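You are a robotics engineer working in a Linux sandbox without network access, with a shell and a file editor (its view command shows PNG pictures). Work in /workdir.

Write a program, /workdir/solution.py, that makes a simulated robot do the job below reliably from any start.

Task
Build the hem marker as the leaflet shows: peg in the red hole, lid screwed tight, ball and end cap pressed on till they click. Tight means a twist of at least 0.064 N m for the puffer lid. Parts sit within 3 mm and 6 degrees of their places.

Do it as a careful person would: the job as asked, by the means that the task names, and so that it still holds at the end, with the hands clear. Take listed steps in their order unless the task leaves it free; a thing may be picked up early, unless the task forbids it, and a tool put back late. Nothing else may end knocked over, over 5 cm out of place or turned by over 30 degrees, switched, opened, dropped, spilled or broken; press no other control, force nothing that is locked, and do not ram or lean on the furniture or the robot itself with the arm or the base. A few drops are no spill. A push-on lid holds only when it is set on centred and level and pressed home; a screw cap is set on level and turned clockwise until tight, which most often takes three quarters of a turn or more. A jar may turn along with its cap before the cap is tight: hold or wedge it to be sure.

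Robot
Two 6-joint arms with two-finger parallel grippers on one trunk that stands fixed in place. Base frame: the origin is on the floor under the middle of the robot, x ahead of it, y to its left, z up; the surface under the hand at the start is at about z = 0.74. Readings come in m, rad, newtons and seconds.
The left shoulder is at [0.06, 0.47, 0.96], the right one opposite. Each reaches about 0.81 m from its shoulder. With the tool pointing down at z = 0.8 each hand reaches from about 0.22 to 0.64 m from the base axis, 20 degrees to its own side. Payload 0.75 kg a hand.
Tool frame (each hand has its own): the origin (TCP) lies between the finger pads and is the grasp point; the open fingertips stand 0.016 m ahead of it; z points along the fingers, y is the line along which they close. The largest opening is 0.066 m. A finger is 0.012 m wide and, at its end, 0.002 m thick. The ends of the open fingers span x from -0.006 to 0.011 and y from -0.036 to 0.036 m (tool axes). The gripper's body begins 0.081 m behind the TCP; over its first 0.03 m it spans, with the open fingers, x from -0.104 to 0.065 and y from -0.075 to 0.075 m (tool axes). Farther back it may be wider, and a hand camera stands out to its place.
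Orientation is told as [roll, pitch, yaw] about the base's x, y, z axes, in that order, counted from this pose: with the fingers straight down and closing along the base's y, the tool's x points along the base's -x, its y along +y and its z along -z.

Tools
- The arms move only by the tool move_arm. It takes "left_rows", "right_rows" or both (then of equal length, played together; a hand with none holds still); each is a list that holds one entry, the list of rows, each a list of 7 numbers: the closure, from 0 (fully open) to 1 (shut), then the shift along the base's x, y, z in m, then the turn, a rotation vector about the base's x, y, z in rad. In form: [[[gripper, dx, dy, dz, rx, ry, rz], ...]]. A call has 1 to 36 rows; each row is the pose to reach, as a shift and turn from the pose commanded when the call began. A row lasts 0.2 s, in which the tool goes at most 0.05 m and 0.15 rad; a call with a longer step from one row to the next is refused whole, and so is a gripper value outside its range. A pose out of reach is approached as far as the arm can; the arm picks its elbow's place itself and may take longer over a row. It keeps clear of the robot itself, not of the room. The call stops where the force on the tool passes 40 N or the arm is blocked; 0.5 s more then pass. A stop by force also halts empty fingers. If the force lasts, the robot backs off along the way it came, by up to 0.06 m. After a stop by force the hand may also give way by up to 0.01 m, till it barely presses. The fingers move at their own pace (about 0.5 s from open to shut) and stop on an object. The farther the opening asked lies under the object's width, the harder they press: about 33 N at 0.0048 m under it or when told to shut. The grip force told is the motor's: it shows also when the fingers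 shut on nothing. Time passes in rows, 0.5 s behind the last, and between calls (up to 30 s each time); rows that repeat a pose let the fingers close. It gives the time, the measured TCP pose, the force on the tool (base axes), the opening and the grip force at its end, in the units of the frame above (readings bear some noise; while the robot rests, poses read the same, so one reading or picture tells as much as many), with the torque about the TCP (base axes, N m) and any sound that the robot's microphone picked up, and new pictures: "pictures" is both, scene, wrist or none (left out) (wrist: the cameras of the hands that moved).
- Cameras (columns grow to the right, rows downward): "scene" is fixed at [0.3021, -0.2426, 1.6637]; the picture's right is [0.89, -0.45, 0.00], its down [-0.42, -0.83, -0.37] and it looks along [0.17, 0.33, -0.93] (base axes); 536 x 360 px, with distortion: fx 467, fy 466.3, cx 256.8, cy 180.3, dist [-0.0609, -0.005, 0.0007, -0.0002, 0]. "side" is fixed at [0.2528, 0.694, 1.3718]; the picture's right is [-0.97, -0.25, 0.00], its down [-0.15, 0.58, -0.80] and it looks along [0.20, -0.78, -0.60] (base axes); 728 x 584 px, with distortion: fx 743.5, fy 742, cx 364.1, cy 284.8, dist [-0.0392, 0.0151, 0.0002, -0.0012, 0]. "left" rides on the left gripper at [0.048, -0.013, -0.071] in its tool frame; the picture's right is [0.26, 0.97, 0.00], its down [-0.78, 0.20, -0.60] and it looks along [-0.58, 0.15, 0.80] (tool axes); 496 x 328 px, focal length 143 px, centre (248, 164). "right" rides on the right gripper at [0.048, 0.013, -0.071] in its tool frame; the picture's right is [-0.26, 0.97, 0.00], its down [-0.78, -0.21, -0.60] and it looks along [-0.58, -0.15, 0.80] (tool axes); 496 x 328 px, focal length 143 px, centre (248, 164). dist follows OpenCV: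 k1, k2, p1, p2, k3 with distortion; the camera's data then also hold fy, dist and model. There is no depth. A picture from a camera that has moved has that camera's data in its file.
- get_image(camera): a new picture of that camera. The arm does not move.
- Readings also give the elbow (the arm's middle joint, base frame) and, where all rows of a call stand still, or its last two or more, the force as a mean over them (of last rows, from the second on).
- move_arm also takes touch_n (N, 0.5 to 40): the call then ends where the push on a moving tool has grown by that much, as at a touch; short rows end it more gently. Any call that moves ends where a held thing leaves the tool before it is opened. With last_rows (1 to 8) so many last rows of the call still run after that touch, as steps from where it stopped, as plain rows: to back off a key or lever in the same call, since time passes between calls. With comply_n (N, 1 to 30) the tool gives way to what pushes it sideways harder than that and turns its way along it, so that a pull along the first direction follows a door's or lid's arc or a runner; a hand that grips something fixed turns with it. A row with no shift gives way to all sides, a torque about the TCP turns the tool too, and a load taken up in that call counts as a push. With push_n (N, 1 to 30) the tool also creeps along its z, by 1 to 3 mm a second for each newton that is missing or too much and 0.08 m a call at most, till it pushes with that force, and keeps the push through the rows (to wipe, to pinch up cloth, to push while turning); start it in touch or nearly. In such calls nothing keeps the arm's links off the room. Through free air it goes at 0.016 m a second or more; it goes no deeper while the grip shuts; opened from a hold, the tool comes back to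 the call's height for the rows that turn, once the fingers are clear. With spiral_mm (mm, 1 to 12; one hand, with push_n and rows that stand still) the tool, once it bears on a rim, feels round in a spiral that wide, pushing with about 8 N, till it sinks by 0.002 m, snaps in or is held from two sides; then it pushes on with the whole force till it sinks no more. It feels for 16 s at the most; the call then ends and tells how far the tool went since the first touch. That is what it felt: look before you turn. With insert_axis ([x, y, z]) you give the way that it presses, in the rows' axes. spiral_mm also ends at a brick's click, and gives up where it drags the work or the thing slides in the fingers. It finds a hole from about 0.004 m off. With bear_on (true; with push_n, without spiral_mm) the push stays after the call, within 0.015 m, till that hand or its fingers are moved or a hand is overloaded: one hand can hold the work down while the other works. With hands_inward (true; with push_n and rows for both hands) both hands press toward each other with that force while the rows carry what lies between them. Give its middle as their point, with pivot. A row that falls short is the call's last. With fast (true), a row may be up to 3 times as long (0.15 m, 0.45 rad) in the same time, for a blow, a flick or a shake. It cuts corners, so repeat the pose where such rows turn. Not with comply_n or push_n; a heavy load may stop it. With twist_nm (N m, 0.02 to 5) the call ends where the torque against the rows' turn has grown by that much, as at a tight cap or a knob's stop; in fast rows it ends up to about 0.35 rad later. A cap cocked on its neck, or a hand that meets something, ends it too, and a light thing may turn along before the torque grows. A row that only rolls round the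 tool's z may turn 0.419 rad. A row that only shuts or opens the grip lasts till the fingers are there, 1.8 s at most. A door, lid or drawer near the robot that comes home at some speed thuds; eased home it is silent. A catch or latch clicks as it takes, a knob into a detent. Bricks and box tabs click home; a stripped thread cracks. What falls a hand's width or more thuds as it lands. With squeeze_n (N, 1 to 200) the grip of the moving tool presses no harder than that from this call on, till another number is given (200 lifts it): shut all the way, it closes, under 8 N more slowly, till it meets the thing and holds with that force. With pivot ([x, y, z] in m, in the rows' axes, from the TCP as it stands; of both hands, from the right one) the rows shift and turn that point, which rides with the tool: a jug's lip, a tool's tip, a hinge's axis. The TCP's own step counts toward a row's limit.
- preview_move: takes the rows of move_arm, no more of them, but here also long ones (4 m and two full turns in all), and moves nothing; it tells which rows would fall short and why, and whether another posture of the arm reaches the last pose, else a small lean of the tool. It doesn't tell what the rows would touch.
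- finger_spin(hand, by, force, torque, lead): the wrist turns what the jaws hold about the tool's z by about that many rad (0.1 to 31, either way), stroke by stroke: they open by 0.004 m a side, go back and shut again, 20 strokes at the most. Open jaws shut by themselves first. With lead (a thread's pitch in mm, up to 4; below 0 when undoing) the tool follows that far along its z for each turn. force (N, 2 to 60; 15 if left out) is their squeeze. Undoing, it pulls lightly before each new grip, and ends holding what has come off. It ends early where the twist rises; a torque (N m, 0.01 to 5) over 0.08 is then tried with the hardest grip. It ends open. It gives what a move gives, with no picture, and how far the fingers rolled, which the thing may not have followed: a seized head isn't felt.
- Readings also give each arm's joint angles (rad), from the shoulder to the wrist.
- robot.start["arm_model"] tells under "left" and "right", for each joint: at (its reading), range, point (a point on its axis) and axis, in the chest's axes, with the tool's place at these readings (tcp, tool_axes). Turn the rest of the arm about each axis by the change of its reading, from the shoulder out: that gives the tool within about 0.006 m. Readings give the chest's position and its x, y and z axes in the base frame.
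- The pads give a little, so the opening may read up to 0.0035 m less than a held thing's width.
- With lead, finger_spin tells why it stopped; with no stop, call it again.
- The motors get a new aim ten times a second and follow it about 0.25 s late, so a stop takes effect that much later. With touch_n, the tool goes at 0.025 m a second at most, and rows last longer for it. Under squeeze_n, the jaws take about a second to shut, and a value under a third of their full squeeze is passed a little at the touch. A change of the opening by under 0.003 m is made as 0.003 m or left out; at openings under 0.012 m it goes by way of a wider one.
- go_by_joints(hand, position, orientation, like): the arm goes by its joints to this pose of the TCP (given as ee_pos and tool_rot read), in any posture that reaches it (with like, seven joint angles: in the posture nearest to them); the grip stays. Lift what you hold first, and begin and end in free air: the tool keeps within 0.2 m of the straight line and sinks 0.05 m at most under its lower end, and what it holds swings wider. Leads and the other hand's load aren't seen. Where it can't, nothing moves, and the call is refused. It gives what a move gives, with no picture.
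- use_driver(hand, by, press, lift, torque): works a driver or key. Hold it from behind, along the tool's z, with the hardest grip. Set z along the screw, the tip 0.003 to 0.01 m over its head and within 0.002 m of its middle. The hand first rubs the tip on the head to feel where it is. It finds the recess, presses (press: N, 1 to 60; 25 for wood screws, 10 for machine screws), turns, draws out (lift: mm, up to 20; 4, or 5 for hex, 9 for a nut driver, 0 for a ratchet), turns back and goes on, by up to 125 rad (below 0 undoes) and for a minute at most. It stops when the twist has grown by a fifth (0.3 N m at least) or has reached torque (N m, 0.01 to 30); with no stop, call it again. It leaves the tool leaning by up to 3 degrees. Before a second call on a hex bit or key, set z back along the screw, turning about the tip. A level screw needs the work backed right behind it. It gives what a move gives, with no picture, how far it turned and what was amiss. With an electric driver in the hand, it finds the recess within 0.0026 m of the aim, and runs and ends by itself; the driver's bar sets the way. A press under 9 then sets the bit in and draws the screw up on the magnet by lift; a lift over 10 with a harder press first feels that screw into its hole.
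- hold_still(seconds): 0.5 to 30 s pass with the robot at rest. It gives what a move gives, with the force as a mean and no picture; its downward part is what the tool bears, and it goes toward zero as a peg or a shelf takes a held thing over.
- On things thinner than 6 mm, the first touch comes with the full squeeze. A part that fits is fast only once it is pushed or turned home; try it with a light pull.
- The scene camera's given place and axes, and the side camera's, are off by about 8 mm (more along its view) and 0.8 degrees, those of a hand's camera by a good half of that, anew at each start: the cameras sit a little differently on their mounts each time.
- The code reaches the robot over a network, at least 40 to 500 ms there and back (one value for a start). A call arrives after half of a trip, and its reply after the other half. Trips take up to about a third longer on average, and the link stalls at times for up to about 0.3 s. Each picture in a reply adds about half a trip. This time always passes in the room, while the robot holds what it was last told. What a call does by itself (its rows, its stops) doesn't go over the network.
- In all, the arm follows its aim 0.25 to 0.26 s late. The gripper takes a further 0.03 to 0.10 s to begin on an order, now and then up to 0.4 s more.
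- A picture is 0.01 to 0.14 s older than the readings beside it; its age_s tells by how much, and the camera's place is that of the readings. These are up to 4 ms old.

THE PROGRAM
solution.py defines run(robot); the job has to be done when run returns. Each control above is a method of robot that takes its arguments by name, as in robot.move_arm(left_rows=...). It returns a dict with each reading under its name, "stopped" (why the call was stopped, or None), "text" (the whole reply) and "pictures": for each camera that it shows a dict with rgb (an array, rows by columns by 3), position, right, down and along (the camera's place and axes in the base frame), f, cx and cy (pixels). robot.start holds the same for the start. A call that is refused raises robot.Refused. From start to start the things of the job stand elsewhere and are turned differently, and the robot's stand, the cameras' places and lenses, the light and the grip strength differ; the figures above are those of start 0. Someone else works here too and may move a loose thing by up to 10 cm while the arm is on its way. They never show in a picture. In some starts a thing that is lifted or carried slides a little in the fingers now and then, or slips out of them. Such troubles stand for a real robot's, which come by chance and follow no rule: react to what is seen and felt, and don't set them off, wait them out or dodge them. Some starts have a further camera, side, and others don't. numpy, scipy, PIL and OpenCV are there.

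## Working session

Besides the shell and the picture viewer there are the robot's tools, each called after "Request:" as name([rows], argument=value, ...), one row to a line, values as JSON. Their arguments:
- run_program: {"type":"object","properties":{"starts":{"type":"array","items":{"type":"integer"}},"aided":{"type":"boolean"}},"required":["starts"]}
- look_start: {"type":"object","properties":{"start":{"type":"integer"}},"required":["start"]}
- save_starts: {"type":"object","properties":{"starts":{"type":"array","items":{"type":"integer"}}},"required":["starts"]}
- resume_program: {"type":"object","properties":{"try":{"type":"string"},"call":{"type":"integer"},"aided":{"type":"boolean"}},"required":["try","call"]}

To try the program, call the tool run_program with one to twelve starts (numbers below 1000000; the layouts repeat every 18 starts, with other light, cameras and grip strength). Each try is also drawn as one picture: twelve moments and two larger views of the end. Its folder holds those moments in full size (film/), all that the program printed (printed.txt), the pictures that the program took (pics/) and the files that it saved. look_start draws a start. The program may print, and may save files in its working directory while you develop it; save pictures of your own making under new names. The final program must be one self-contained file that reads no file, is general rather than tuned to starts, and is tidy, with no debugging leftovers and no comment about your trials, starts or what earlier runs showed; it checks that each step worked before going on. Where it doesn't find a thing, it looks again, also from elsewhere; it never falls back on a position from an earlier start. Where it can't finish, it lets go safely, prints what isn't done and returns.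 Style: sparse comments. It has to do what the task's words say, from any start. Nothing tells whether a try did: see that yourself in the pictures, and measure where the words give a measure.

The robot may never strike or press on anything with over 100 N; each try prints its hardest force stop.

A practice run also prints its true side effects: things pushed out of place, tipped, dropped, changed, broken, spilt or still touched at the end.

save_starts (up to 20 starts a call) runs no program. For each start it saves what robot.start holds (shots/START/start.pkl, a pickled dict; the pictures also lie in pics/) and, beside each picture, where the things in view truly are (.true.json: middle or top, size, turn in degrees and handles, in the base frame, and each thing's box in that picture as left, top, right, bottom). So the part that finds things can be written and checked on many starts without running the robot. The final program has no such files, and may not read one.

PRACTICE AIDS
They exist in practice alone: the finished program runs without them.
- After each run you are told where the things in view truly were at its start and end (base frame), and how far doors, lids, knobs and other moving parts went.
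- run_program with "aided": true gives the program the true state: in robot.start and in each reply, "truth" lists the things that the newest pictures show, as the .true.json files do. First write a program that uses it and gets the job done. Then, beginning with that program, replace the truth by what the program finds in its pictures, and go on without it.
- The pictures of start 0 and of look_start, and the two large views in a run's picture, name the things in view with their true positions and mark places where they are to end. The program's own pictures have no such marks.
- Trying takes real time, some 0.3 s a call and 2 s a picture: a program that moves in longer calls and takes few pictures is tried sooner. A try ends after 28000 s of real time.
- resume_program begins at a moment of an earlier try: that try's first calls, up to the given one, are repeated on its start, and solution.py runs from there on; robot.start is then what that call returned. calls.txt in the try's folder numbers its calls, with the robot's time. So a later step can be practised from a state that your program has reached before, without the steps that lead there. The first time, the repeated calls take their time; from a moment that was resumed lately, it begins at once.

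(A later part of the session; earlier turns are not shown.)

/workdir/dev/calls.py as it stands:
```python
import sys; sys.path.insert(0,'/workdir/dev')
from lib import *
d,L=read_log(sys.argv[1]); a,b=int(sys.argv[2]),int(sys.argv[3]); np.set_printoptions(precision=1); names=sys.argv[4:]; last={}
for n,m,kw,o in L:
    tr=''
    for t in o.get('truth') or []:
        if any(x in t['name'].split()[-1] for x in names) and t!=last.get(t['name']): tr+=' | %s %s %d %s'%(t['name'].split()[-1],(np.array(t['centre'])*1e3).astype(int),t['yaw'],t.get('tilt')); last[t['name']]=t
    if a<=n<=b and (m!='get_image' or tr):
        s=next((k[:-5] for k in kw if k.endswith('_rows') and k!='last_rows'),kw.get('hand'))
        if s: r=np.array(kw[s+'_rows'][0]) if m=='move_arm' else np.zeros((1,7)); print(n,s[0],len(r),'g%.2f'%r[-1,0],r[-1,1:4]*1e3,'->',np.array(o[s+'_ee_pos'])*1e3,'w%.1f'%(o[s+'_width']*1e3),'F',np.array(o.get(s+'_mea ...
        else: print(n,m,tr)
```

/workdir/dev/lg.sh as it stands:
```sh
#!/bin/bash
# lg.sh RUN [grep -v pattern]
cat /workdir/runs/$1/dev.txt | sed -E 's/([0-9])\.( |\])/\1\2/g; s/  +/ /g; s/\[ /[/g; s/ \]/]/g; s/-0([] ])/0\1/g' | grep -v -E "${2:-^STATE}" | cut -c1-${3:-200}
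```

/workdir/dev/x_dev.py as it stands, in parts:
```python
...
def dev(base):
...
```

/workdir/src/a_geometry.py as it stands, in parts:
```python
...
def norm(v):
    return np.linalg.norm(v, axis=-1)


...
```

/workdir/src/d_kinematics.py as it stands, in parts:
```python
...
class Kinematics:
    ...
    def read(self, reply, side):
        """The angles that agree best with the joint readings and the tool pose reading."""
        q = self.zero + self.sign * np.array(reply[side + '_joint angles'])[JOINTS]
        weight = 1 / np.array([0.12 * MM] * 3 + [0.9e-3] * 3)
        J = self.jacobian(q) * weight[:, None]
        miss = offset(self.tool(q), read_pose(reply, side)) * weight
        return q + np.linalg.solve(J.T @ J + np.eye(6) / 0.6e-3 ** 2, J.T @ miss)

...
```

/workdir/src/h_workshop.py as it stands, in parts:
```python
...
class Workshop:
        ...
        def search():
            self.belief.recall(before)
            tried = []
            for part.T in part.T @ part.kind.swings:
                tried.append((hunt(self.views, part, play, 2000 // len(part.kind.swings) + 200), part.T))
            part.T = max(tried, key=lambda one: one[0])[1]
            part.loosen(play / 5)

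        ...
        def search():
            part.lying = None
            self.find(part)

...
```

```bash
cd /workdir && dev/lg.sh 030_start91 '^STATE|anchor' 170 | awk '/DROP cap/{f=1} f' | head -30; cat dev/multi.py | head -30
```

```text
551 DROP cap from [392.8 -35.7 973.9] up [0.2 0 1]
552 REPLY ['heard: thud']
553 TROUBLE the cap slipped out of the fingers cap [421 10 766] y-56 t90
556 look s foo 0.94/213 rul 0.97/41 peg 0.92/16 sli 0.86/88 puf 0.98/32 lid 0.76/22 bal 0.97/31 MISSING cap
559 look l foo 0.94/216 MISSING cap
561 look l foo 0.85/128 rul 0.93/109 peg 0.82/21 sli 0.86/81 puf 0.76/22 lid 0.83/30 bal 0.75/34 MISSING cap
564 look r foo 0.99/135 MISSING cap
566 look r foo 0.94/125 rul 0.92/94 sli 0.97/87 puf 0.88/24 lid 0.97/32 bal 0.95/41 MISSING cap
568 look r foo 0.97/204 sli 0.82/73 puf 0.94/88 lid 0.80/46 bal 0.57/77 MISSING cap
571 look r foo 0.93/191 rul 0.96/56 sli 0.95/139 puf 0.88/90 lid 0.99/56 bal 0.91/93 MISSING cap
571 TROUBLE the cap is not to be seen cap [421 10 766] y-56 t90
575 look s foo 0.93/213 rul 0.98/41 peg 0.93/16 sli 0.83/89 puf 0.96/32 lid 0.77/22 bal 1.00/30 MISSING cap
578 look l foo 0.97/219 MISSING cap
580 look l foo 0.89/133 rul 0.92/106 peg 0.84/21 sli 0.88/82 puf 0.81/23 lid 0.87/29 bal 0.77/34 MISSING cap
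583 look r foo 0.98/136 MISSING cap
585 look r foo 0.98/124 rul 0.99/95 sli 0.98/85 puf 0.89/19 lid 0.96/25 bal 0.96/38 MISSING cap
587 look r foo 0.98/203 sli 0.96/77 puf 0.90/80 lid 0.97/41 bal 0.75/74 MISSING cap
590 look r foo 0.94/192 rul 0.98/56 sli 0.97/138 puf 0.92/90 lid 0.96/56 bal 0.93/91 MISSING cap
590 TROUBLE the cap is not to be seen cap [421 10 766] y-56 t90
594 look s foo 0.93/212 rul 0.97/41 peg 0.92/16 sli 0.86/89 puf 0.98/32 lid 0.80/22 bal 1.00/30 MISSING cap
597 look l foo 0.96/214 MISSING cap
599 look l foo 0.89/131 rul 0.92/107 peg 0.83/21 sli 0.86/86 puf 0.68/24 lid 0.85/30 bal 0.82/34 MISSING cap
602 look r foo 0.98/128 MISSING cap
604 look r foo 0.93/122 rul 0.90/95 sli 0.97/86 puf 0.90/22 lid 0.98/27 bal 0.91/38 MISSING cap
606 look r foo 0.98/204 sli 0.83/77 puf 0.92/84 lid 0.88/45 bal 0.76/73 MISSING cap
609 look r foo 0.90/192 rul 0.93/56 sli 0.90/138 puf 0.86/92 lid 0.99/56 bal 0.97/91 MISSING cap
609 TROUBLE the cap is not to be seen cap [421 10 766] y-56 t90
613 look s foo 0.93/212 rul 0.98/41 peg 0.93/16 sli 0.83/88 puf 0.96/32 lid 0.78/22 bal 1.00/30 MISSING cap
614 look s foo 0.95/213 rul 0.97/41 peg 0.92/16 sli 0.83/89 puf 0.96/32 lid 0.77/22 bal 1.00/31 MISSING cap
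617 look l foo 0.96/212 MISSING cap
"""multi.py zoom run:N[l|r|s][@u,v,r] ...  -> v/a.png ; @part centres on the truth position of that part (scene only)"""
import sys,glob,cv2,numpy as np
z=float(sys.argv[1]); ims=[]
for a in sys.argv[2:]:
    r,a=a.split(':'); run=sorted(glob.glob('/workdir/runs/*'+r))[-1]
    a=a.split('@'); box=[int(x) for x in a[1].split(',')] if len(a)>1 else None
    for f in sorted(glob.glob(f'{run}/look_{int(a[0].rstrip("lrs")):03d}_{a[0][-1] if a[0][-1] in "lrs" else ""}*.png')):
        im=cv2.imread(f)
        if box: im=cv2.warpAffine(im,np.array([[1,0,box[2]-2*box[0]],[0,1,box[2]-2*box[1]]],float),(2*box[2],2*box[2]))
        im=cv2.resize(im,None,fx=z,fy=z,interpolation=cv2.INTER_AREA if z<1 else cv2.INTER_NEAREST); cv2.putText(im,r+' '+f.split('look_')[1][:-4],(3,14),0,0.5,(0,255,255)); ims.append(im)
h,w=max(i.shape[0] for i in ims),max(i.shape[1] for i in ims); c=max(1,min(len(ims),1500//w)); W=np.zeros((-(-len(ims)//c)*h,c*w,3),np.uint8)
for k,im in enumerate(ims): W[k//c*h:k//c*h+im.shape[0],k%c*w:k%c*w+im.shape[1]]=im
cv2.imwrite('/workdir/v/a.png',W)
```

```bash
cd /workdir && dev/lg.sh 030_start97 '^STATE|anchor' 170 | tail -75; python3 dev/multi.py 0.7 030_start91:556s 030_start91:559l 030_start91:568r 030_start91:571r
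```

```text
290 look s foo 0.89/201 rul 0.90/47 sli 0.82/128 lid 1.00/34 bal 1.00/34 cap 0.96/15 MISSING puffer
291 look s foo 0.90/200 rul 0.87/47 sli 0.84/128 lid 1.00/34 bal 1.00/34 cap 1.00/15 MISSING puffer
293 look l foo 0.97/156 rul 0.98/98 peg 0.95/21 sli 0.92/121 MISSING puffer
295 look l foo 0.99/222 rul 0.93/103 peg 0.96/21 sli 0.93/143 MISSING puffer
297 look l foo 1.00/272 sli 0.96/150 cap 1.00/29 MISSING puffer
300 look l foo 0.95/244 rul 0.92/106 peg 0.97/32 sli 0.97/150 car 1.00/22 bal 0.90/45 MISSING puffer
305 look r lid 0.89/32 bal 1.00/22 cap 1.00/16 MISSING puffer
307 look r foo 0.92/167 rul 0.92/93 sli 0.92/106 puf 0.62/41 car 0.93/17 lid 0.87/57 bal 0.88/23 cap 1.00/15
310 look l foo 1.00/20 MISSING puffer
312 look l foo 1.00/157 rul 0.97/97 peg 0.94/20 sli 0.94/117 MISSING puffer
314 look l foo 0.97/227 rul 0.90/103 peg 0.96/21 sli 0.97/143 MISSING puffer
316 look l foo 0.99/275 sli 0.98/156 cap 0.95/30 MISSING puffer
319 look l foo 0.96/238 rul 0.91/107 peg 0.94/33 sli 0.97/154 car 0.98/22 bal 0.95/45 MISSING puffer
323 look r lid 0.92/32 bal 1.00/22 cap 1.00/16 MISSING puffer
325 look r foo 0.90/167 rul 0.91/93 sli 0.91/106 puf 0.64/40 car 0.92/15 lid 0.92/57 bal 0.86/23 cap 1.00/15
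325 CLOSEUP puffer m0.44/40 [-0.3 0.1 5 0.3 -0.4 0.1] puf [440 -279 755] y168 t90
325 PICK puffer left z [0 -0.1 -1] at [597.7 355.6 754.7] t 973 cpu 180
329 look l foo 0.99/208 rul 0.57/69 peg 0.98/23 sli 0.84/137 car 0.87/21 bal 0.95/35 MISSING puffer
329 TROUBLE the puffer is not where it was puf [440 -279 755] y168 t90
332 look s foo 0.91/201 rul 0.91/48 sli 0.83/128 lid 1.00/34 bal 1.00/34 cap 0.96/15 MISSING puffer
334 look l foo 0.99/156 rul 0.97/98 peg 0.93/21 sli 0.95/120 MISSING puffer
336 look l foo 0.99/229 rul 0.94/103 peg 0.96/21 sli 0.98/143 bal 0.95/15 MISSING puffer
338 look l foo 0.98/276 sli 0.96/152 cap 1.00/29 MISSING puffer
341 look l foo 0.95/237 rul 0.92/113 peg 0.93/33 sli 0.99/146 car 0.94/23 bal 0.92/46 MISSING puffer
346 look r lid 0.96/32 bal 1.00/22 cap 1.00/16 MISSING puffer
348 look r foo 0.88/167 rul 0.95/94 sli 0.89/106 puf 0.68/28 lid 0.96/57 bal 0.81/23 cap 1.00/15
352 look l foo 0.96/82 rul 0.98/59 peg 0.85/15 sli 1.00/68 bal 0.92/28 MISSING puffer
356 look l foo 0.99/156 rul 0.94/97 peg 0.91/20 sli 0.95/119 MISSING puffer
358 look l foo 0.98/227 rul 0.92/103 peg 0.96/21 sli 0.95/147 MISSING puffer
360 look l foo 0.99/272 sli 0.98/151 cap 1.00/29 MISSING puffer
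363 look l foo 0.95/237 rul 0.93/116 peg 0.94/33 sli 0.95/152 car 0.96/22 bal 0.89/45 MISSING puffer
367 look r lid 0.92/32 bal 1.00/22 cap 1.00/16 MISSING puffer
369 look r foo 0.92/167 rul 0.96/94 sli 0.92/106 puf 0.64/41 car 1.00/17 lid 0.91/58 bal 0.90/24 cap 1.00/15
369 CLOSEUP puffer m0.44/41 [27.9 -11.1 39 -103.2 -88.9 15.9] puf [440 -279 755] y168 t90
369 PICK puffer left z [0 -0.1 -1] at [599.2 358.2 754.8] t 1131 cpu 199
373 look l foo 0.99/207 rul 0.61/67 peg 1.00/24 sli 0.83/137 puf 0.77/44 car 0.97/21 bal 0.95/35
373 TROUBLE the puffer is not where it was puf [440 -279 755] y168 t90
376 look s foo 0.93/201 rul 0.93/48 sli 0.80/128 lid 1.00/34 bal 1.00/34 cap 0.96/15 MISSING puffer
378 look l foo 1.00/157 rul 0.98/97 peg 0.95/21 sli 0.91/120 MISSING puffer
380 look l foo 0.98/226 rul 0.93/103 peg 0.97/21 sli 0.95/147 MISSING puffer
382 look l foo 0.98/273 sli 0.99/154 puf 0.47/73 cap 1.00/29
385 look l foo 0.98/274 rul 0.75/51 peg 0.96/37 sli 0.83/237 car 0.97/34 bal 0.96/49 cap 0.93/21 MISSING puffer
388 look l foo 0.98/156 rul 0.98/98 peg 0.94/20 sli 0.93/116 MISSING puffer
390 look l foo 0.96/228 rul 0.94/103 peg 0.93/21 sli 0.98/142 MISSING puffer
392 look l foo 0.98/277 sli 0.97/151 puf 0.49/76 cap 0.95/29
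392 CLOSEUP puffer m0.29/76 [-0.4 1.4 0.7 1.5 0.2 1.8] puf [440 -279 755] y168 t90
392 PICK puffer left z [0.5 0.2 -0.8] at [578.5 239.1 763.1] t 1217 cpu 229
394 look l puf 0.39/157
396 look l puf 0.40/165
400 TROUBLE the grip on the puffer missed puf [440 -279 755] y168 t90
403 look s foo 0.92/201 rul 0.87/47 sli 0.86/128 lid 1.00/34 bal 1.00/34 cap 0.92/15 MISSING puffer
405 look l foo 0.99/156 rul 0.97/98 peg 0.98/21 sli 0.90/118 MISSING puffer
407 look l foo 0.98/226 rul 0.94/103 peg 0.97/21 sli 0.95/147 MISSING puffer
409 look l foo 0.99/273 sli 0.96/154 puf 0.51/75 cap 1.00/29
412 look l foo 0.99/285 sli 0.60/118 car 0.74/27 MISSING puffer
415 look l foo 0.98/155 rul 0.96/97 peg 0.89/19 sli 0.88/115 MISSING puffer
417 look l foo 0.98/226 rul 0.86/103 peg 0.96/21 sli 0.95/142 MISSING puffer
419 look l foo 0.99/273 sli 0.94/154 puf 0.48/84 cap 1.00/29
419 CLOSEUP puffer m0.28/84 [-0.8 -0.6 0.9 -0.4 0.5 1] puf [440 -279 755] y168 t90
419 PICK puffer left z [0.7 0.3 -0.6] at [577.3 239.7 765.2] t 1312 cpu 257
421 look l MISSING puffer
421 TROUBLE the puffer is not where it was puf [440 -279 755] y168 t90
424 look s foo 0.90/201 rul 0.90/47 sli 0.82/128 lid 1.00/34 bal 1.00/34 cap 0.96/15 MISSING puffer
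425 look s foo 0.90/200 rul 0.90/47 sli 0.82/128 lid 1.00/34 bal 1.00/34 cap 0.96/15 MISSING puffer
427 look l foo 0.99/157 rul 0.96/98 peg 0.87/21 sli 0.92/119 MISSING puffer
429 look l foo 0.99/224 rul 0.91/103 peg 0.97/21 sli 0.96/143 MISSING puffer
431 look l foo 0.99/273 sli 0.98/153 puf 0.50/84 cap 0.97/29
434 look l foo 0.98/79 peg 0.97/49 cap 0.97/30 MISSING puffer
437 look l foo 0.98/156 rul 0.97/97 peg 0.94/20 sli 0.93/115 MISSING puffer
439 look l foo 0.98/230 rul 0.88/104 peg 0.96/21 sli 0.96/143 puf 0.74/48
439 CLOSEUP puffer m0.72/48 [-208 -465.1 87.1 -4.5 18.8 153.3] puf [440 -279 755] y168 t90
439 PICK puffer right z [0.6 -0.2 -0.8] at [452.7 -262.1 740] t 1401 cpu 293
443 look r MISSING puffer
443 TROUBLE the puffer is not where it was puf [440 -279 755] y168 t90
END calls 443 cpu 294 ['puffer', 'cartridge', 'lid', 'ball', 'cap']
```

View /workdir/v/a.png

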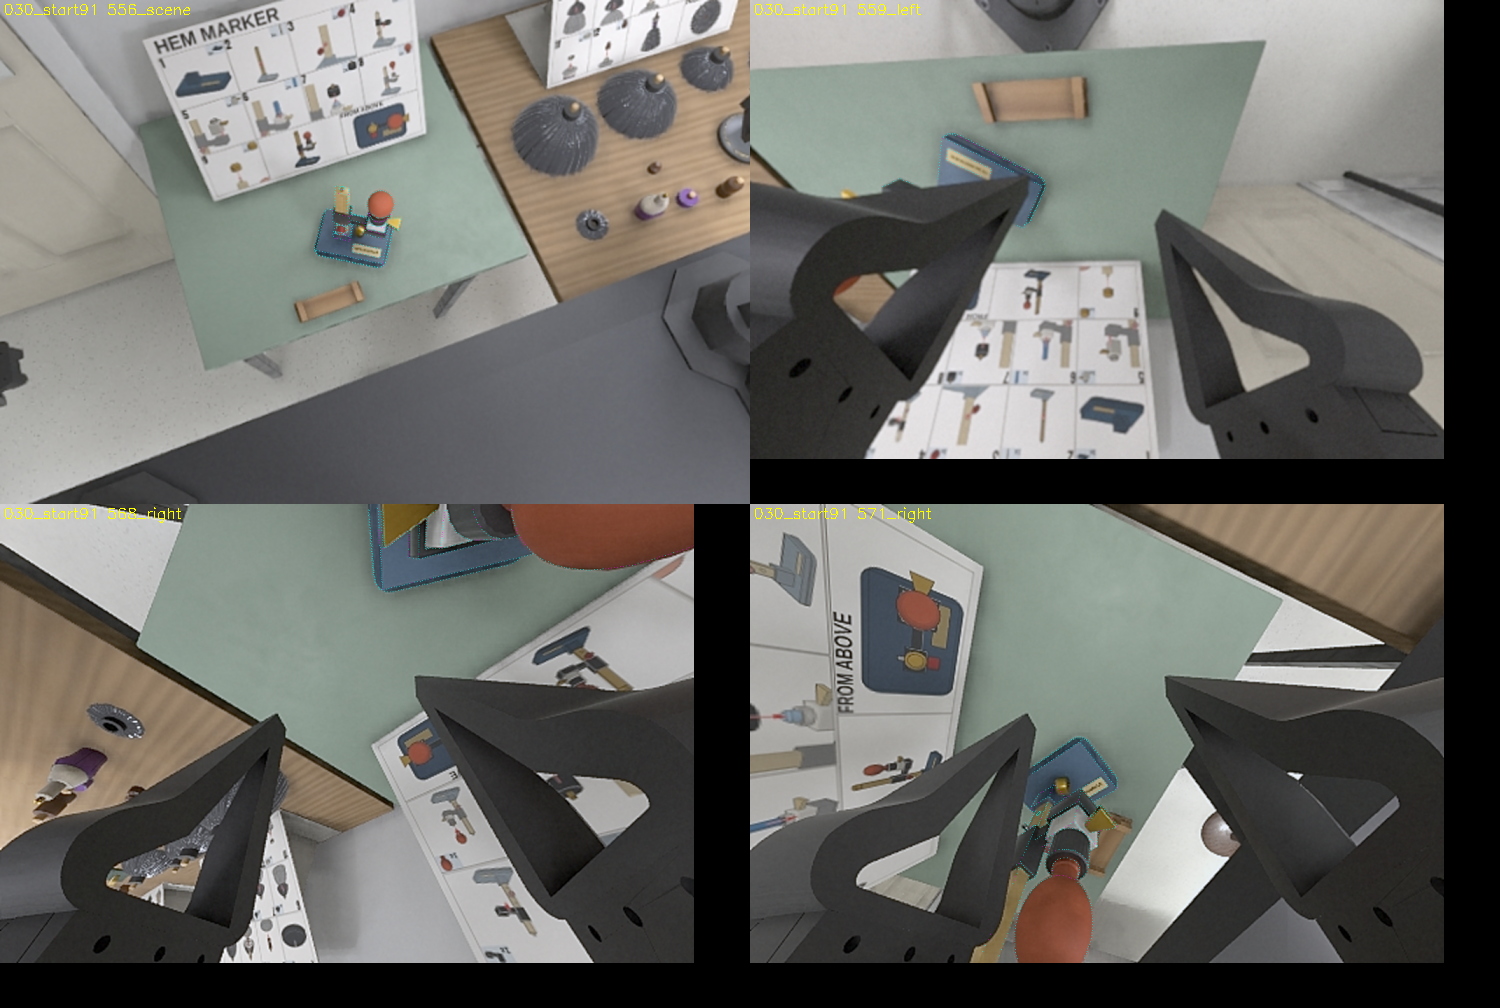

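```bash
cd /workdir && dev/lg.sh 030_start97 '^STATE|anchor' 170 | grep -n -A8 'PICK puffer' | head -24; python3 dev/multi.py 0.7 030_start97:290s 030_start97:305r 030_start97:307r 030_start97:382l
```

```text
96:168 PICK puffer right z [0.2 0 -1] at [478 -222.6 740] t 434 cpu 79
97-171 look r puf 0.92/196 lid 0.97/48 cap 1.00/44
98-173 look r puf 0.92/224 lid 1.00/52 cap 1.00/50
99-177 look r puf 0.38/242 cap 1.00/50
100-177 IMPROVED puffer 0.31->0.81 [-2.6 -7.2 -6.2 -4.8 3.3 -2.1]
101-177 held [-1.8 -1.9 -10.5 -4.4 -0.9 1.7] width 22.1
102-177 PUT puffer [377.7 45.8 740] up [0 0 1]
103-178 REPLY the held thing left the tool []
104-179 TROUBLE the puffer slipped out of the fingers puf [440 -279 755] y168 t90
--
120:216 PICK puffer left z [0 -0.1 -1] at [597.8 356 754.8] t 577 cpu 101
121-220 look l foo 0.98/209 rul 0.56/67 peg 0.99/23 sli 0.84/138 car 1.00/22 bal 0.97/35 MISSING puffer
122-220 TROUBLE the puffer is not where it was puf [440 -279 755] y168 t90
123-223 look s foo 0.91/201 rul 0.91/48 sli 0.84/123 lid 1.00/34 bal 1.00/34 cap 0.96/15 MISSING puffer
124-225 look l foo 0.96/156 rul 0.99/98 peg 0.94/21 sli 0.93/118 MISSING puffer
125-227 look l foo 0.98/229 rul 0.89/103 peg 0.99/21 sli 0.96/146 MISSING puffer
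126-229 look l foo 0.99/272 sli 0.99/150 cap 1.00/29 MISSING puffer
127-232 look l foo 0.95/236 rul 0.94/117 peg 0.92/33 sli 0.97/152 car 0.96/22 bal 0.95/45 MISSING puffer
128-237 look r lid 0.98/32 bal 1.00/22 cap 1.00/16 MISSING puffer
--
138:259 PICK puffer left z [0 -0.2 -1] at [586.9 337.5 740] t 732 cpu 123
139-262 look l MISSING puffer
140-262 TROUBLE the puffer is not where it was puf [440 -279 755] y168 t90
141-265 look s foo 0.90/201 rul 0.90/47 sli 0.86/127 lid 1.00/34 bal 1.00/34 cap 0.96/15 MISSING puffer
```

View /workdir/v/a.png

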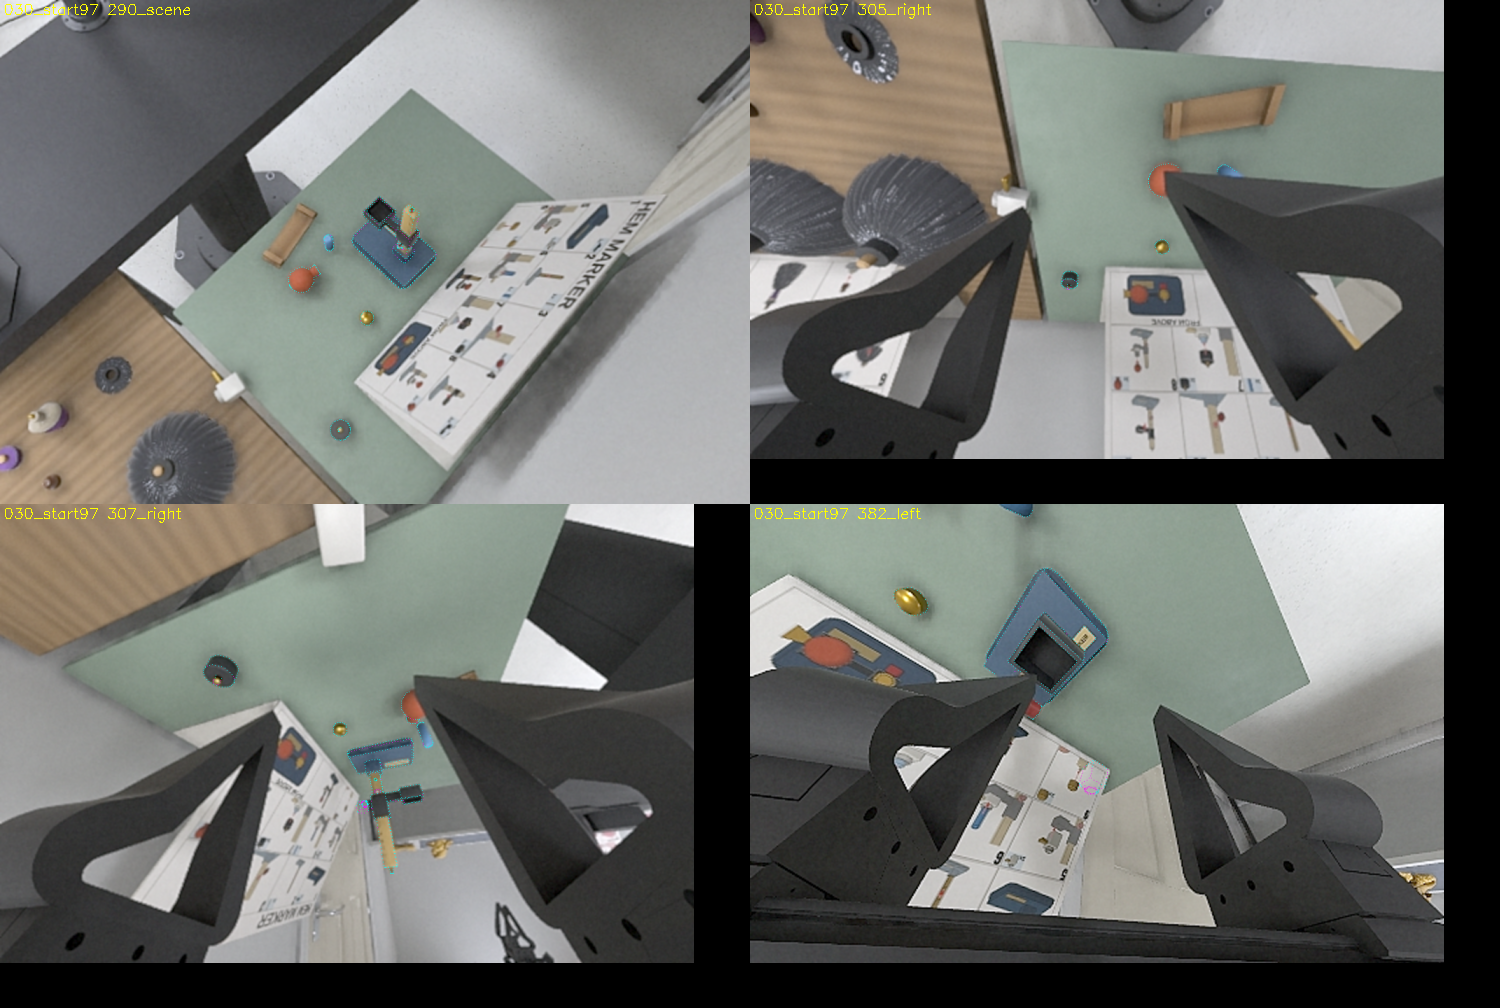

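```bash
cd /workdir && python3 dev/multi.py 1.0 030_start97:171r@248,170,180 030_start97:173r@248,170,180 030_start97:177r@248,170,180; python3 dev/calls.py 030_start97 171 180 2>&1 | cut -c1-260; grep -h -A6 'PICK puffer' runs/02[6-9]*/dev.txt runs/030*/dev.txt | grep held | awk '{print $0}' | sed -E 's/  +/ /g' | grep -E 'width (19|2[0-3])' 
```

```text
172 r 6 g0.28 [  8.2  -4.  -26.7] -> [ 474.3 -219.4  812.6] w47.5 F [-5. -2.  1.]  
174 r 8 g0.46 [  4.    0.  -17.4] -> [ 479.1 -219.4  795.2] w35.5 F [-4. -2.  1.]  
175 r 4 g1.00 [0. 0. 0.] -> [ 480.  -219.7  795.3] w20.9 F [-3. -2.  1.]  
176 r 7 g1.00 [ 3.3  1.9 43.8] -> [ 480.5 -220.2  826.1] w22.1 F [ 0.  0. -4.]  
178 r 20 g1.00 [-110.8  269.2   -2.2] -> [ 481.2 -220.3  827.2] w0.0 F [ 1.  1. -2.] stopped in row 1 (right hand): the held thing left the tool; the commanded pose is now the measured one 
179 r 4 g0.67 [0. 0. 0.] -> [ 481.3 -219.7  827.1] w22.0 F [ 1.  1. -0.]  
180 r 1 g0.00 [0. 0. 0.] -> [ 481.7 -219.6  827.4] w22.0 F [ 1.  0. -0.]  
175 held [-1. -0. -0.4 0.1 -0.5 1. ] width 20.7
268 held [0.6 0.1 0.6 0.5 0.7 0.4] width 20.8
177 held [ -1.8 -1.9 -10.5 -4.4 -0.9 1.7] width 22.1
```

View /workdir/v/a.png

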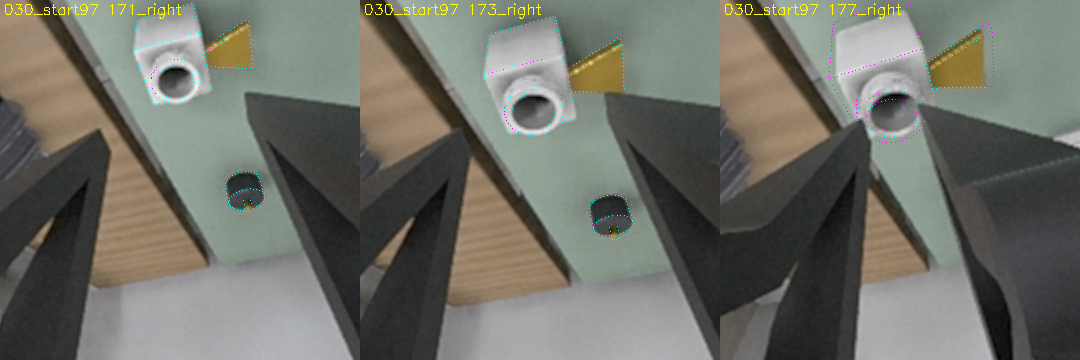

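```bash
cd /workdir && cat > /tmp/s1.py <<'EOF'
import glob,re,numpy as np
rows=[];n=0
for f in sorted(glob.glob('runs/02[3-9]*/dev.txt')+glob.glob('runs/03*/dev.txt')):
    L=open(f).read().split('\n'); n+=1; cur=None; dropped=False
    for i,l in enumerate(L):
        m=re.search(r'PICK (\w+) (\w+) z \[([^\]]*)\]',l)
        if m: cur=m.group(1),m.group(3)
        m=re.search(r'held \[([^\]]*)\] width ([\d.]+)',l)
        if m:
            v=np.array(m.group(1).split(),float)
            if np.linalg.norm(v[:3])>4 and cur[0] not in('ball',): print(f[5:-8],cur[0],'pick',v,m.group(2))
        if 'IMPROVED' in l and cur and cur[0] in l and 'held' not in L[i+1] and 'CLOSEUP' not in L[i+1]+L[i+2]: print('    ',f[5:-8],re.sub(' +',' ',l)[:90])
        if 'slipped out' in l and not any('DROP' in x for x in L[max(0,i-6):i]): print('SLIP',f[5:-8],re.sub(' +',' ',l)[:100])
print(n)
EOF
python3 /tmp/s1.py | cut -c1-130 | head -120
```

```text
SLIP 023_start24 59 TROUBLE the rule slipped out of the fingers rul [349 46 760] y178 t90
SLIP 024_start38 496 TROUBLE the cap slipped out of the fingers cap [ 501 -145 748] y79 t0
024_start38 cap pick [  8.4   0.6  -7.2  -0.8 -24.1   2.1] 20.3
SLIP 024_start39 90 TROUBLE the peg slipped out of the fingers peg [445 170 749] y-76 t87
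024_start40 peg pick [-5.8 -0.1  3.8 -0.1 -0.2  0.8] 14.6
024_start40 slider pick [ 4.7 -0.3  4.2 -1.2  0.7  0.5] 19.0
SLIP 024_start50 554 TROUBLE the ball slipped out of the fingers bal [ 431 -157 872] y-77 t89
     026_start58 159 IMPROVED peg 0.75->0.86 [-0. -0.2 -0.6 -0.9 -0.2 -0. ]
     026_start58 598 IMPROVED cap 0.68->0.80 [-0.2 -0.4 -0. -3.4 2.1 0.5]
     026_start61 46 IMPROVED rule 0.42->0.63 [ 0.1 -0.6 -3.9 -0.9 -0. -0.1]
     026_start64 55 IMPROVED rule 0.65->0.77 [-0.7 0.2 0.1 0.2 0.4 -0.7]
026_start69 peg pick [-2.5 -0.5  3.1 -2.2  0.1 -0.7] 14.6
     026_start69 212 IMPROVED puffer 0.58->0.88 [ 2.6 0.4 -2.9 0.7 -5.2 0. ]
     026_start71 122 IMPROVED rule 0.57->0.75 [-0.2 -2.1 -0.2 -0.8 0.1 -0.2]
     026_start71 534 IMPROVED ball 0.63->0.90 [-10.3 -0.5 1.3 31.8 1.4 177. ]
     028_start75 548 IMPROVED ball 0.63->0.80 [-15.1 3.4 2. 7. 26. 1.8]
     028_start75 556 IMPROVED ball 0.58->0.86 [ 13.7 -3.7 3.2 -7.9 -26.4 4. ]
SLIP 028_start77 534 TROUBLE the cap slipped out of the fingers cap [522 58 748] y-137 t0
     028_start88 89 IMPROVED peg 0.69->0.81 [ 1.2 0.2 -0. 0.8 -2.1 1.9]
028_start89 rule pick [ 7.  -0.3 -7.2 -1.2 -0.8  0.7] 19.0
     028_start89 78 IMPROVED rule 0.56->0.77 [-0.2 2.8 0.1 1.7 0.2 0.3]
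SLIP 028_start90 250 TROUBLE the peg slipped out of the fingers peg [669 197 747] y-9 t97
     028_start95 449 IMPROVED ball 0.73->0.86 [ 0.5 -0.1 -0.5 -0. -0.1 -1.9]
029_start100 rule pick [ 5.7  0.8 -7.9 -0.7  0.1  0.8] 19.2
     029_start81 494 IMPROVED ball 0.69->0.85 [ 0.5 0.1 0.7 0.1 0.5 -1.6]
     029_start90 80 IMPROVED rule 0.19->0.59 [ 1.1 5.3 3.1 -2.9 -0.6 -1.8]
     029_start90 83 IMPROVED rule 0.54->0.73 [ 0.2 -0.1 -8.4 0. -0.1 -0.6]
     029_start91 497 IMPROVED ball 0.47->0.87 [-6.4 2.9 0.3 5.3 11.3 -1.8]
     029_start91 502 IMPROVED ball 0.40->0.90 [ 0.5 0.8 -2.7 1.3 -1.1 1.6]
SLIP 029_start92 50 TROUBLE the rule slipped out of the fingers rul [327 1 760] y-173 t90
SLIP 029_start96 89 TROUBLE the peg slipped out of the fingers peg [362 248 748] y-63 t90
029_start96 puffer pick [-1.5  0.3 -4.3  0.6 -0.9  0.3] 29.2
029_start97 peg pick [-2.2  0.6  5.1 -0.2  3.8  0.3] 14.7
SLIP 029_start98 108 TROUBLE the peg slipped out of the fingers peg [596 390 734] y-154 t179
     030_start101 113 IMPROVED peg 0.68->0.86 [-0. -0.8 -0.4 -1.8 -0.1 -0. ]
     030_start101 309 IMPROVED lid 0.65->0.81 [ 0.4 -0. -0.5 -0.3 -3.5 0. ]
     030_start102 143 IMPROVED rule 0.76->0.87 [-0.1 0.2 0. 0.1 -0.1 0.9]
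030_start102 slider pick [-2.3 -0.   4.3 -0.1  0.6  0.2] 26.5
     030_start103 134 IMPROVED slider 0.28->0.74 [ 2. 0.7 -2.1 1.3 2.4 -0.5]
     030_start104 125 IMPROVED peg 0.76->0.88 [-0.1 0.1 0.2 1. 0.4 0. ]
030_start104 cartridge pick [ 2.1  0.7 -8.8 -0.7  1.  -0.1] 12.9
     030_start104 551 IMPROVED ball 0.80->0.94 [ -1.4 -13.4 2.7 -25.5 1.9 -1.1]
     030_start105 133 IMPROVED peg 0.58->0.81 [ 4.3 -1.8 11.3 -86.8 16.1 136.3]
     030_start105 142 IMPROVED peg 0.75->0.86 [-0.1 -0.5 0.2 -2. 0.2 0. ]
     030_start107 75 IMPROVED rule 0.46->0.97 [-0.1 0.5 63. 0.1 0. -0.2]
     030_start107 251 IMPROVED puffer 0.69->0.81 [1.3 0. 0. 0. 0. 0.2]
     030_start107 532 IMPROVED ball 0.77->0.93 [ 10.5 0.4 1.8 0.7 -20.1 -0.1]
     030_start92 545 IMPROVED cap 0.72->0.88 [-0.2 -0.3 0.3 -0.1 1.7 -0.1]
     030_start96 195 IMPROVED puffer 0.24->0.71 [-4.8 -0.6 -3.1 -0.7 6.4 0.5]
030_start97 puffer pick [ -1.8  -1.9 -10.5  -4.4  -0.9   1.7] 22.1
SLIP 030_start97 179 TROUBLE the puffer slipped out of the fingers puf [ 440 -279 755] y168 t90
030_start98 rule pick [ 2.2 -0.   3.9 -0.1  0.6 -0.1] 19.2
     030_start98 151 IMPROVED slider 0.35->0.72 [-3.5 0.4 -1.5 0.1 4.1 -0.3]
72
```

```bash
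cd /workdir && for r in runs/030*; do grep -H -E 'CLOSEUP|TROUBLE|DROP' $r/dev.txt | grep -v -E 'not to be seen' | sed -E 's/runs\/030_start//; s/\/dev.txt//; s/([0-9])\.( |\])/\1\2/g; s/  +/ /g; s/\[ /[/g; s/ \]/]/g'; done | grep -v '^97' | cut -c1-110
```

```text
101:102 DROP peg from [477.3 241.7 777] up [1 0.1 0]
101:104 TROUBLE the peg slipped out of the fingers peg [483 264 748] y155 t90
101:110 CLOSEUP peg m0.91/104 [-0.9 -0.7 0.4 -2 4.9 0] peg [483 264 748] y155 t90
101:286 DROP lid from [534.1 -38.3 827.3] up [-0.1 0 1]
101:288 TROUBLE the lid slipped out of the fingers lid [534 -36 754] y-60 t0
101:294 CLOSEUP lid m0.99/119 [0.1 -0.3 -0 -0.9 -0.3 0] lid [534 -36 754] y-60 t0
101:506 DROP ball from [437.4 -172.7 782.1] up [1 0.1 0.2]
101:508 TROUBLE the ball slipped out of the fingers bal [427 -172 757] y74 t71
101:515 CLOSEUP ball m0.85/115 [0.3 -0.3 0 0.2 -0.6 0] bal [427 -172 757] y74 t71
102:82 DROP rule from [501.3 118.3 852.1] up [0.3 -0.7 0.7]
102:84 TROUBLE the rule slipped out of the fingers rul [473 95 746] y8 t90
102:90 CLOSEUP rule m0.61/342 [1.9 4.7 -2.9 1.3 -0.6 -0.8] rul [473 95 746] y8 t90
102:90 TROUBLE no way to take the rule rul [473 95 746] y8 t90
102:112 CLOSEUP rule m0.95/316 [-0.8 -3.9 -0.4 -1.3 0.2 1.6] rul [473 95 746] y8 t90
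102:131 CLOSEUP rule m1.00/296 [-0.1 0 0 0 0 0] rul [528 312 746] y110 t90
102:173 DROP peg from [375 172.1 797.4] up [0.3 0.2 0.9]
102:175 TROUBLE the peg slipped out of the fingers peg [376 229 748] y-16 t90
102:180 CLOSEUP peg m0.75/109 [-0 0.1 0.3 0.5 0.1 -0] peg [376 229 748] y-16 t90
102:595 DROP cap from [585.5 169.2 955.6] up [0.2 -0.1 1]
102:597 TROUBLE the cap slipped out of the fingers cap [530 296 748] y47 t0
102:602 CLOSEUP cap m0.98/54 [0 -0 -0 1.3 -2.5 0] cap [530 296 748] y47 t0
103:77 DROP peg from [356.8 115.7 779.9] up [0.9 0.3 0]
103:79 TROUBLE the peg slipped out of the fingers peg [370 123 748] y138 t90
103:85 CLOSEUP peg m0.72/95 [0.5 0.9 0.5 1.4 -2.6 -0] peg [370 123 748] y138 t90
104:309 DROP lid from [491.4 -122.4 910.7] up [0 -0 1]
104:311 TROUBLE the lid slipped out of the fingers lid [437 -132 753] y97 t143
104:316 CLOSEUP lid m0.97/110 [-4.2 -0.9 24 -35.7 140.4 13.9] lid [437 -132 753] y97 t143
104:338 CLOSEUP lid m0.88/107 [-0 0.1 0 0.4 0.3 -0] lid [378 -207 753] y-159 t143
104:524 TROUBLE the ball is not where it was bal [623 -335 759] y-30 t90
104:535 CLOSEUP ball m0.40/102 [7.7 0.8 13.7 -1.7 2.6 0] bal [623 -335 759] y-30 t90
104:599 DROP cap from [487.2 41.4 888.1] up [0 0 1]
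104:601 TROUBLE the cap slipped out of the fingers cap [482 40 748] y-12 t0
104:606 CLOSEUP cap m0.63/56 [0.3 -0.4 -0 0 0.1 -0] cap [482 40 748] y-12 t0
105:120 DROP peg from [533.1 179.1 823.8] up [0.6 -0.1 0.8]
105:122 TROUBLE the peg slipped out of the fingers peg [545 127 755] y-45 t67
105:129 CLOSEUP peg m0.80/85 [5.8 0.2 6.1 -3 -86.9 21.2] peg [545 127 755] y-45 t67
105:133 TROUBLE the peg is not where it was peg [545 127 755] y-45 t67
105:138 CLOSEUP peg m0.83/82 [4 -0.9 -1.5 -2.8 -7.6 -0.1] peg [545 127 755] y-45 t67
105:159 CLOSEUP peg m0.73/85 [-0 0.1 -0.2 0.2 0.2 -0] peg [453 188 748] y160 t90
106:78 DROP peg from [384.7 39.6 776.2] up [1 0.1 0]
106:80 TROUBLE the peg slipped out of the fingers peg [390 67 748] y-175 t90
106:87 CLOSEUP peg m0.70/111 [-0.6 0.4 -0.5 1.3 3.4 -0] peg [390 67 748] y-175 t90
107:65 DROP rule from [445.9 86.3 849.5] up [0.2 -0.6 0.8]
107:67 TROUBLE the rule slipped out of the fingers rul [451 42 761] y-7 t90
107:72 CLOSEUP rule m0.46/195 [-55.7 -11.5 4.4 1.2 -17.7 1.9] rul [451 42 761] y-7 t90
107:75 TROUBLE the rule is not where it was rul [451 42 761] y-7 t90
107:80 CLOSEUP rule m0.99/319 [-0 0.1 -0.1 0 -0.1 0.1] rul [451 42 761] y-7 t90
107:101 CLOSEUP rule m0.97/306 [0 0 0 -0 0 -0] rul [490 210 746] y-156 t90
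107:532 TROUBLE the ball is not where it was bal [393 -40 757] y140 t71
107:537 CLOSEUP ball m0.87/101 [0.1 0.1 -0.3 0.2 -0.3 0] bal [393 -40 757] y140 t71
107:602 DROP cap from [562.1 195.1 796.3] up [-0 -0 1]
107:604 TROUBLE the cap slipped out of the fingers cap [569 192 748] y51 t0
107:611 CLOSEUP cap m0.94/52 [0.2 -0.9 0 -2.4 -2 0] cap [569 192 748] y51 t0
91:53 DROP rule from [399.4 88.2 853.3] up [-0.7 -0.3 0.7]
91:55 TROUBLE the rule slipped out of the fingers rul [504 124 746] y-138 t90
91:60 CLOSEUP rule m0.95/278 [1.5 -4.5 -0.5 -2.7 -0.8 -2.4] rul [504 124 746] y-138 t90
91:79 CLOSEUP rule m0.97/321 [0.1 0 -0 0 -0 0] rul [398 181 746] y-126 t90
91:317 DROP lid from [470.6 -126.8 879.6] up [0 0 1]
91:319 TROUBLE the lid slipped out of the fingers lid [470 -126 754] y-178 t0
91:325 CLOSEUP lid m0.96/97 [0.3 -0.1 0 -0.4 -0.5 0] lid [470 -126 754] y-178 t0
91:551 DROP cap from [392.8 -35.7 973.9] up [0.2 0 1]
91:553 TROUBLE the cap slipped out of the fingers cap [421 10 766] y-56 t90
92:505 DROP cap from [493 -134.6 785.3] up [-0 -0 1]
92:507 TROUBLE the cap slipped out of the fingers cap [494 -132 748] y83 t0
92:512 CLOSEUP cap m0.89/50 [-0.5 -0.8 -0 -0.4 0.1 -0] cap [494 -132 748] y83 t0
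96:511 DROP cap from [526.7 134.2 840.4] up [0 0 1]
96:513 TROUBLE the cap slipped out of the fingers cap [530 131 748] y-104 t0
96:518 CLOSEUP cap m0.81/45 [0.4 0.4 -0 -0.5 -0.4 0] cap [530 131 748] y-104 t0
98:86 DROP peg from [422.5 258.4 789.7] up [0.8 -0.6 0.2]
98:88 TROUBLE the peg slipped out of the fingers peg [434 216 748] y-26 t90
98:94 CLOSEUP peg m0.82/98 [-0 0.1 0.2 -0.3 0.2 -0] peg [434 216 748] y-26 t90
98:490 TROUBLE the ball is not where it was bal [499 -134 757] y63 t71
98:496 CLOSEUP ball m0.83/126 [10.3 -1 1.9 -0.7 -19.6 -0.2] bal [499 -134 757] y63 t71
98:555 DROP cap from [571.3 217.5 816.6] up [-0 -0 1]
98:557 TROUBLE the cap slipped out of the fingers cap [576 219 748] y106 t0
98:562 CLOSEUP cap m0.89/62 [0.2 0.3 -0 -0 -1.4 -0] cap [576 219 748] y106 t0
```

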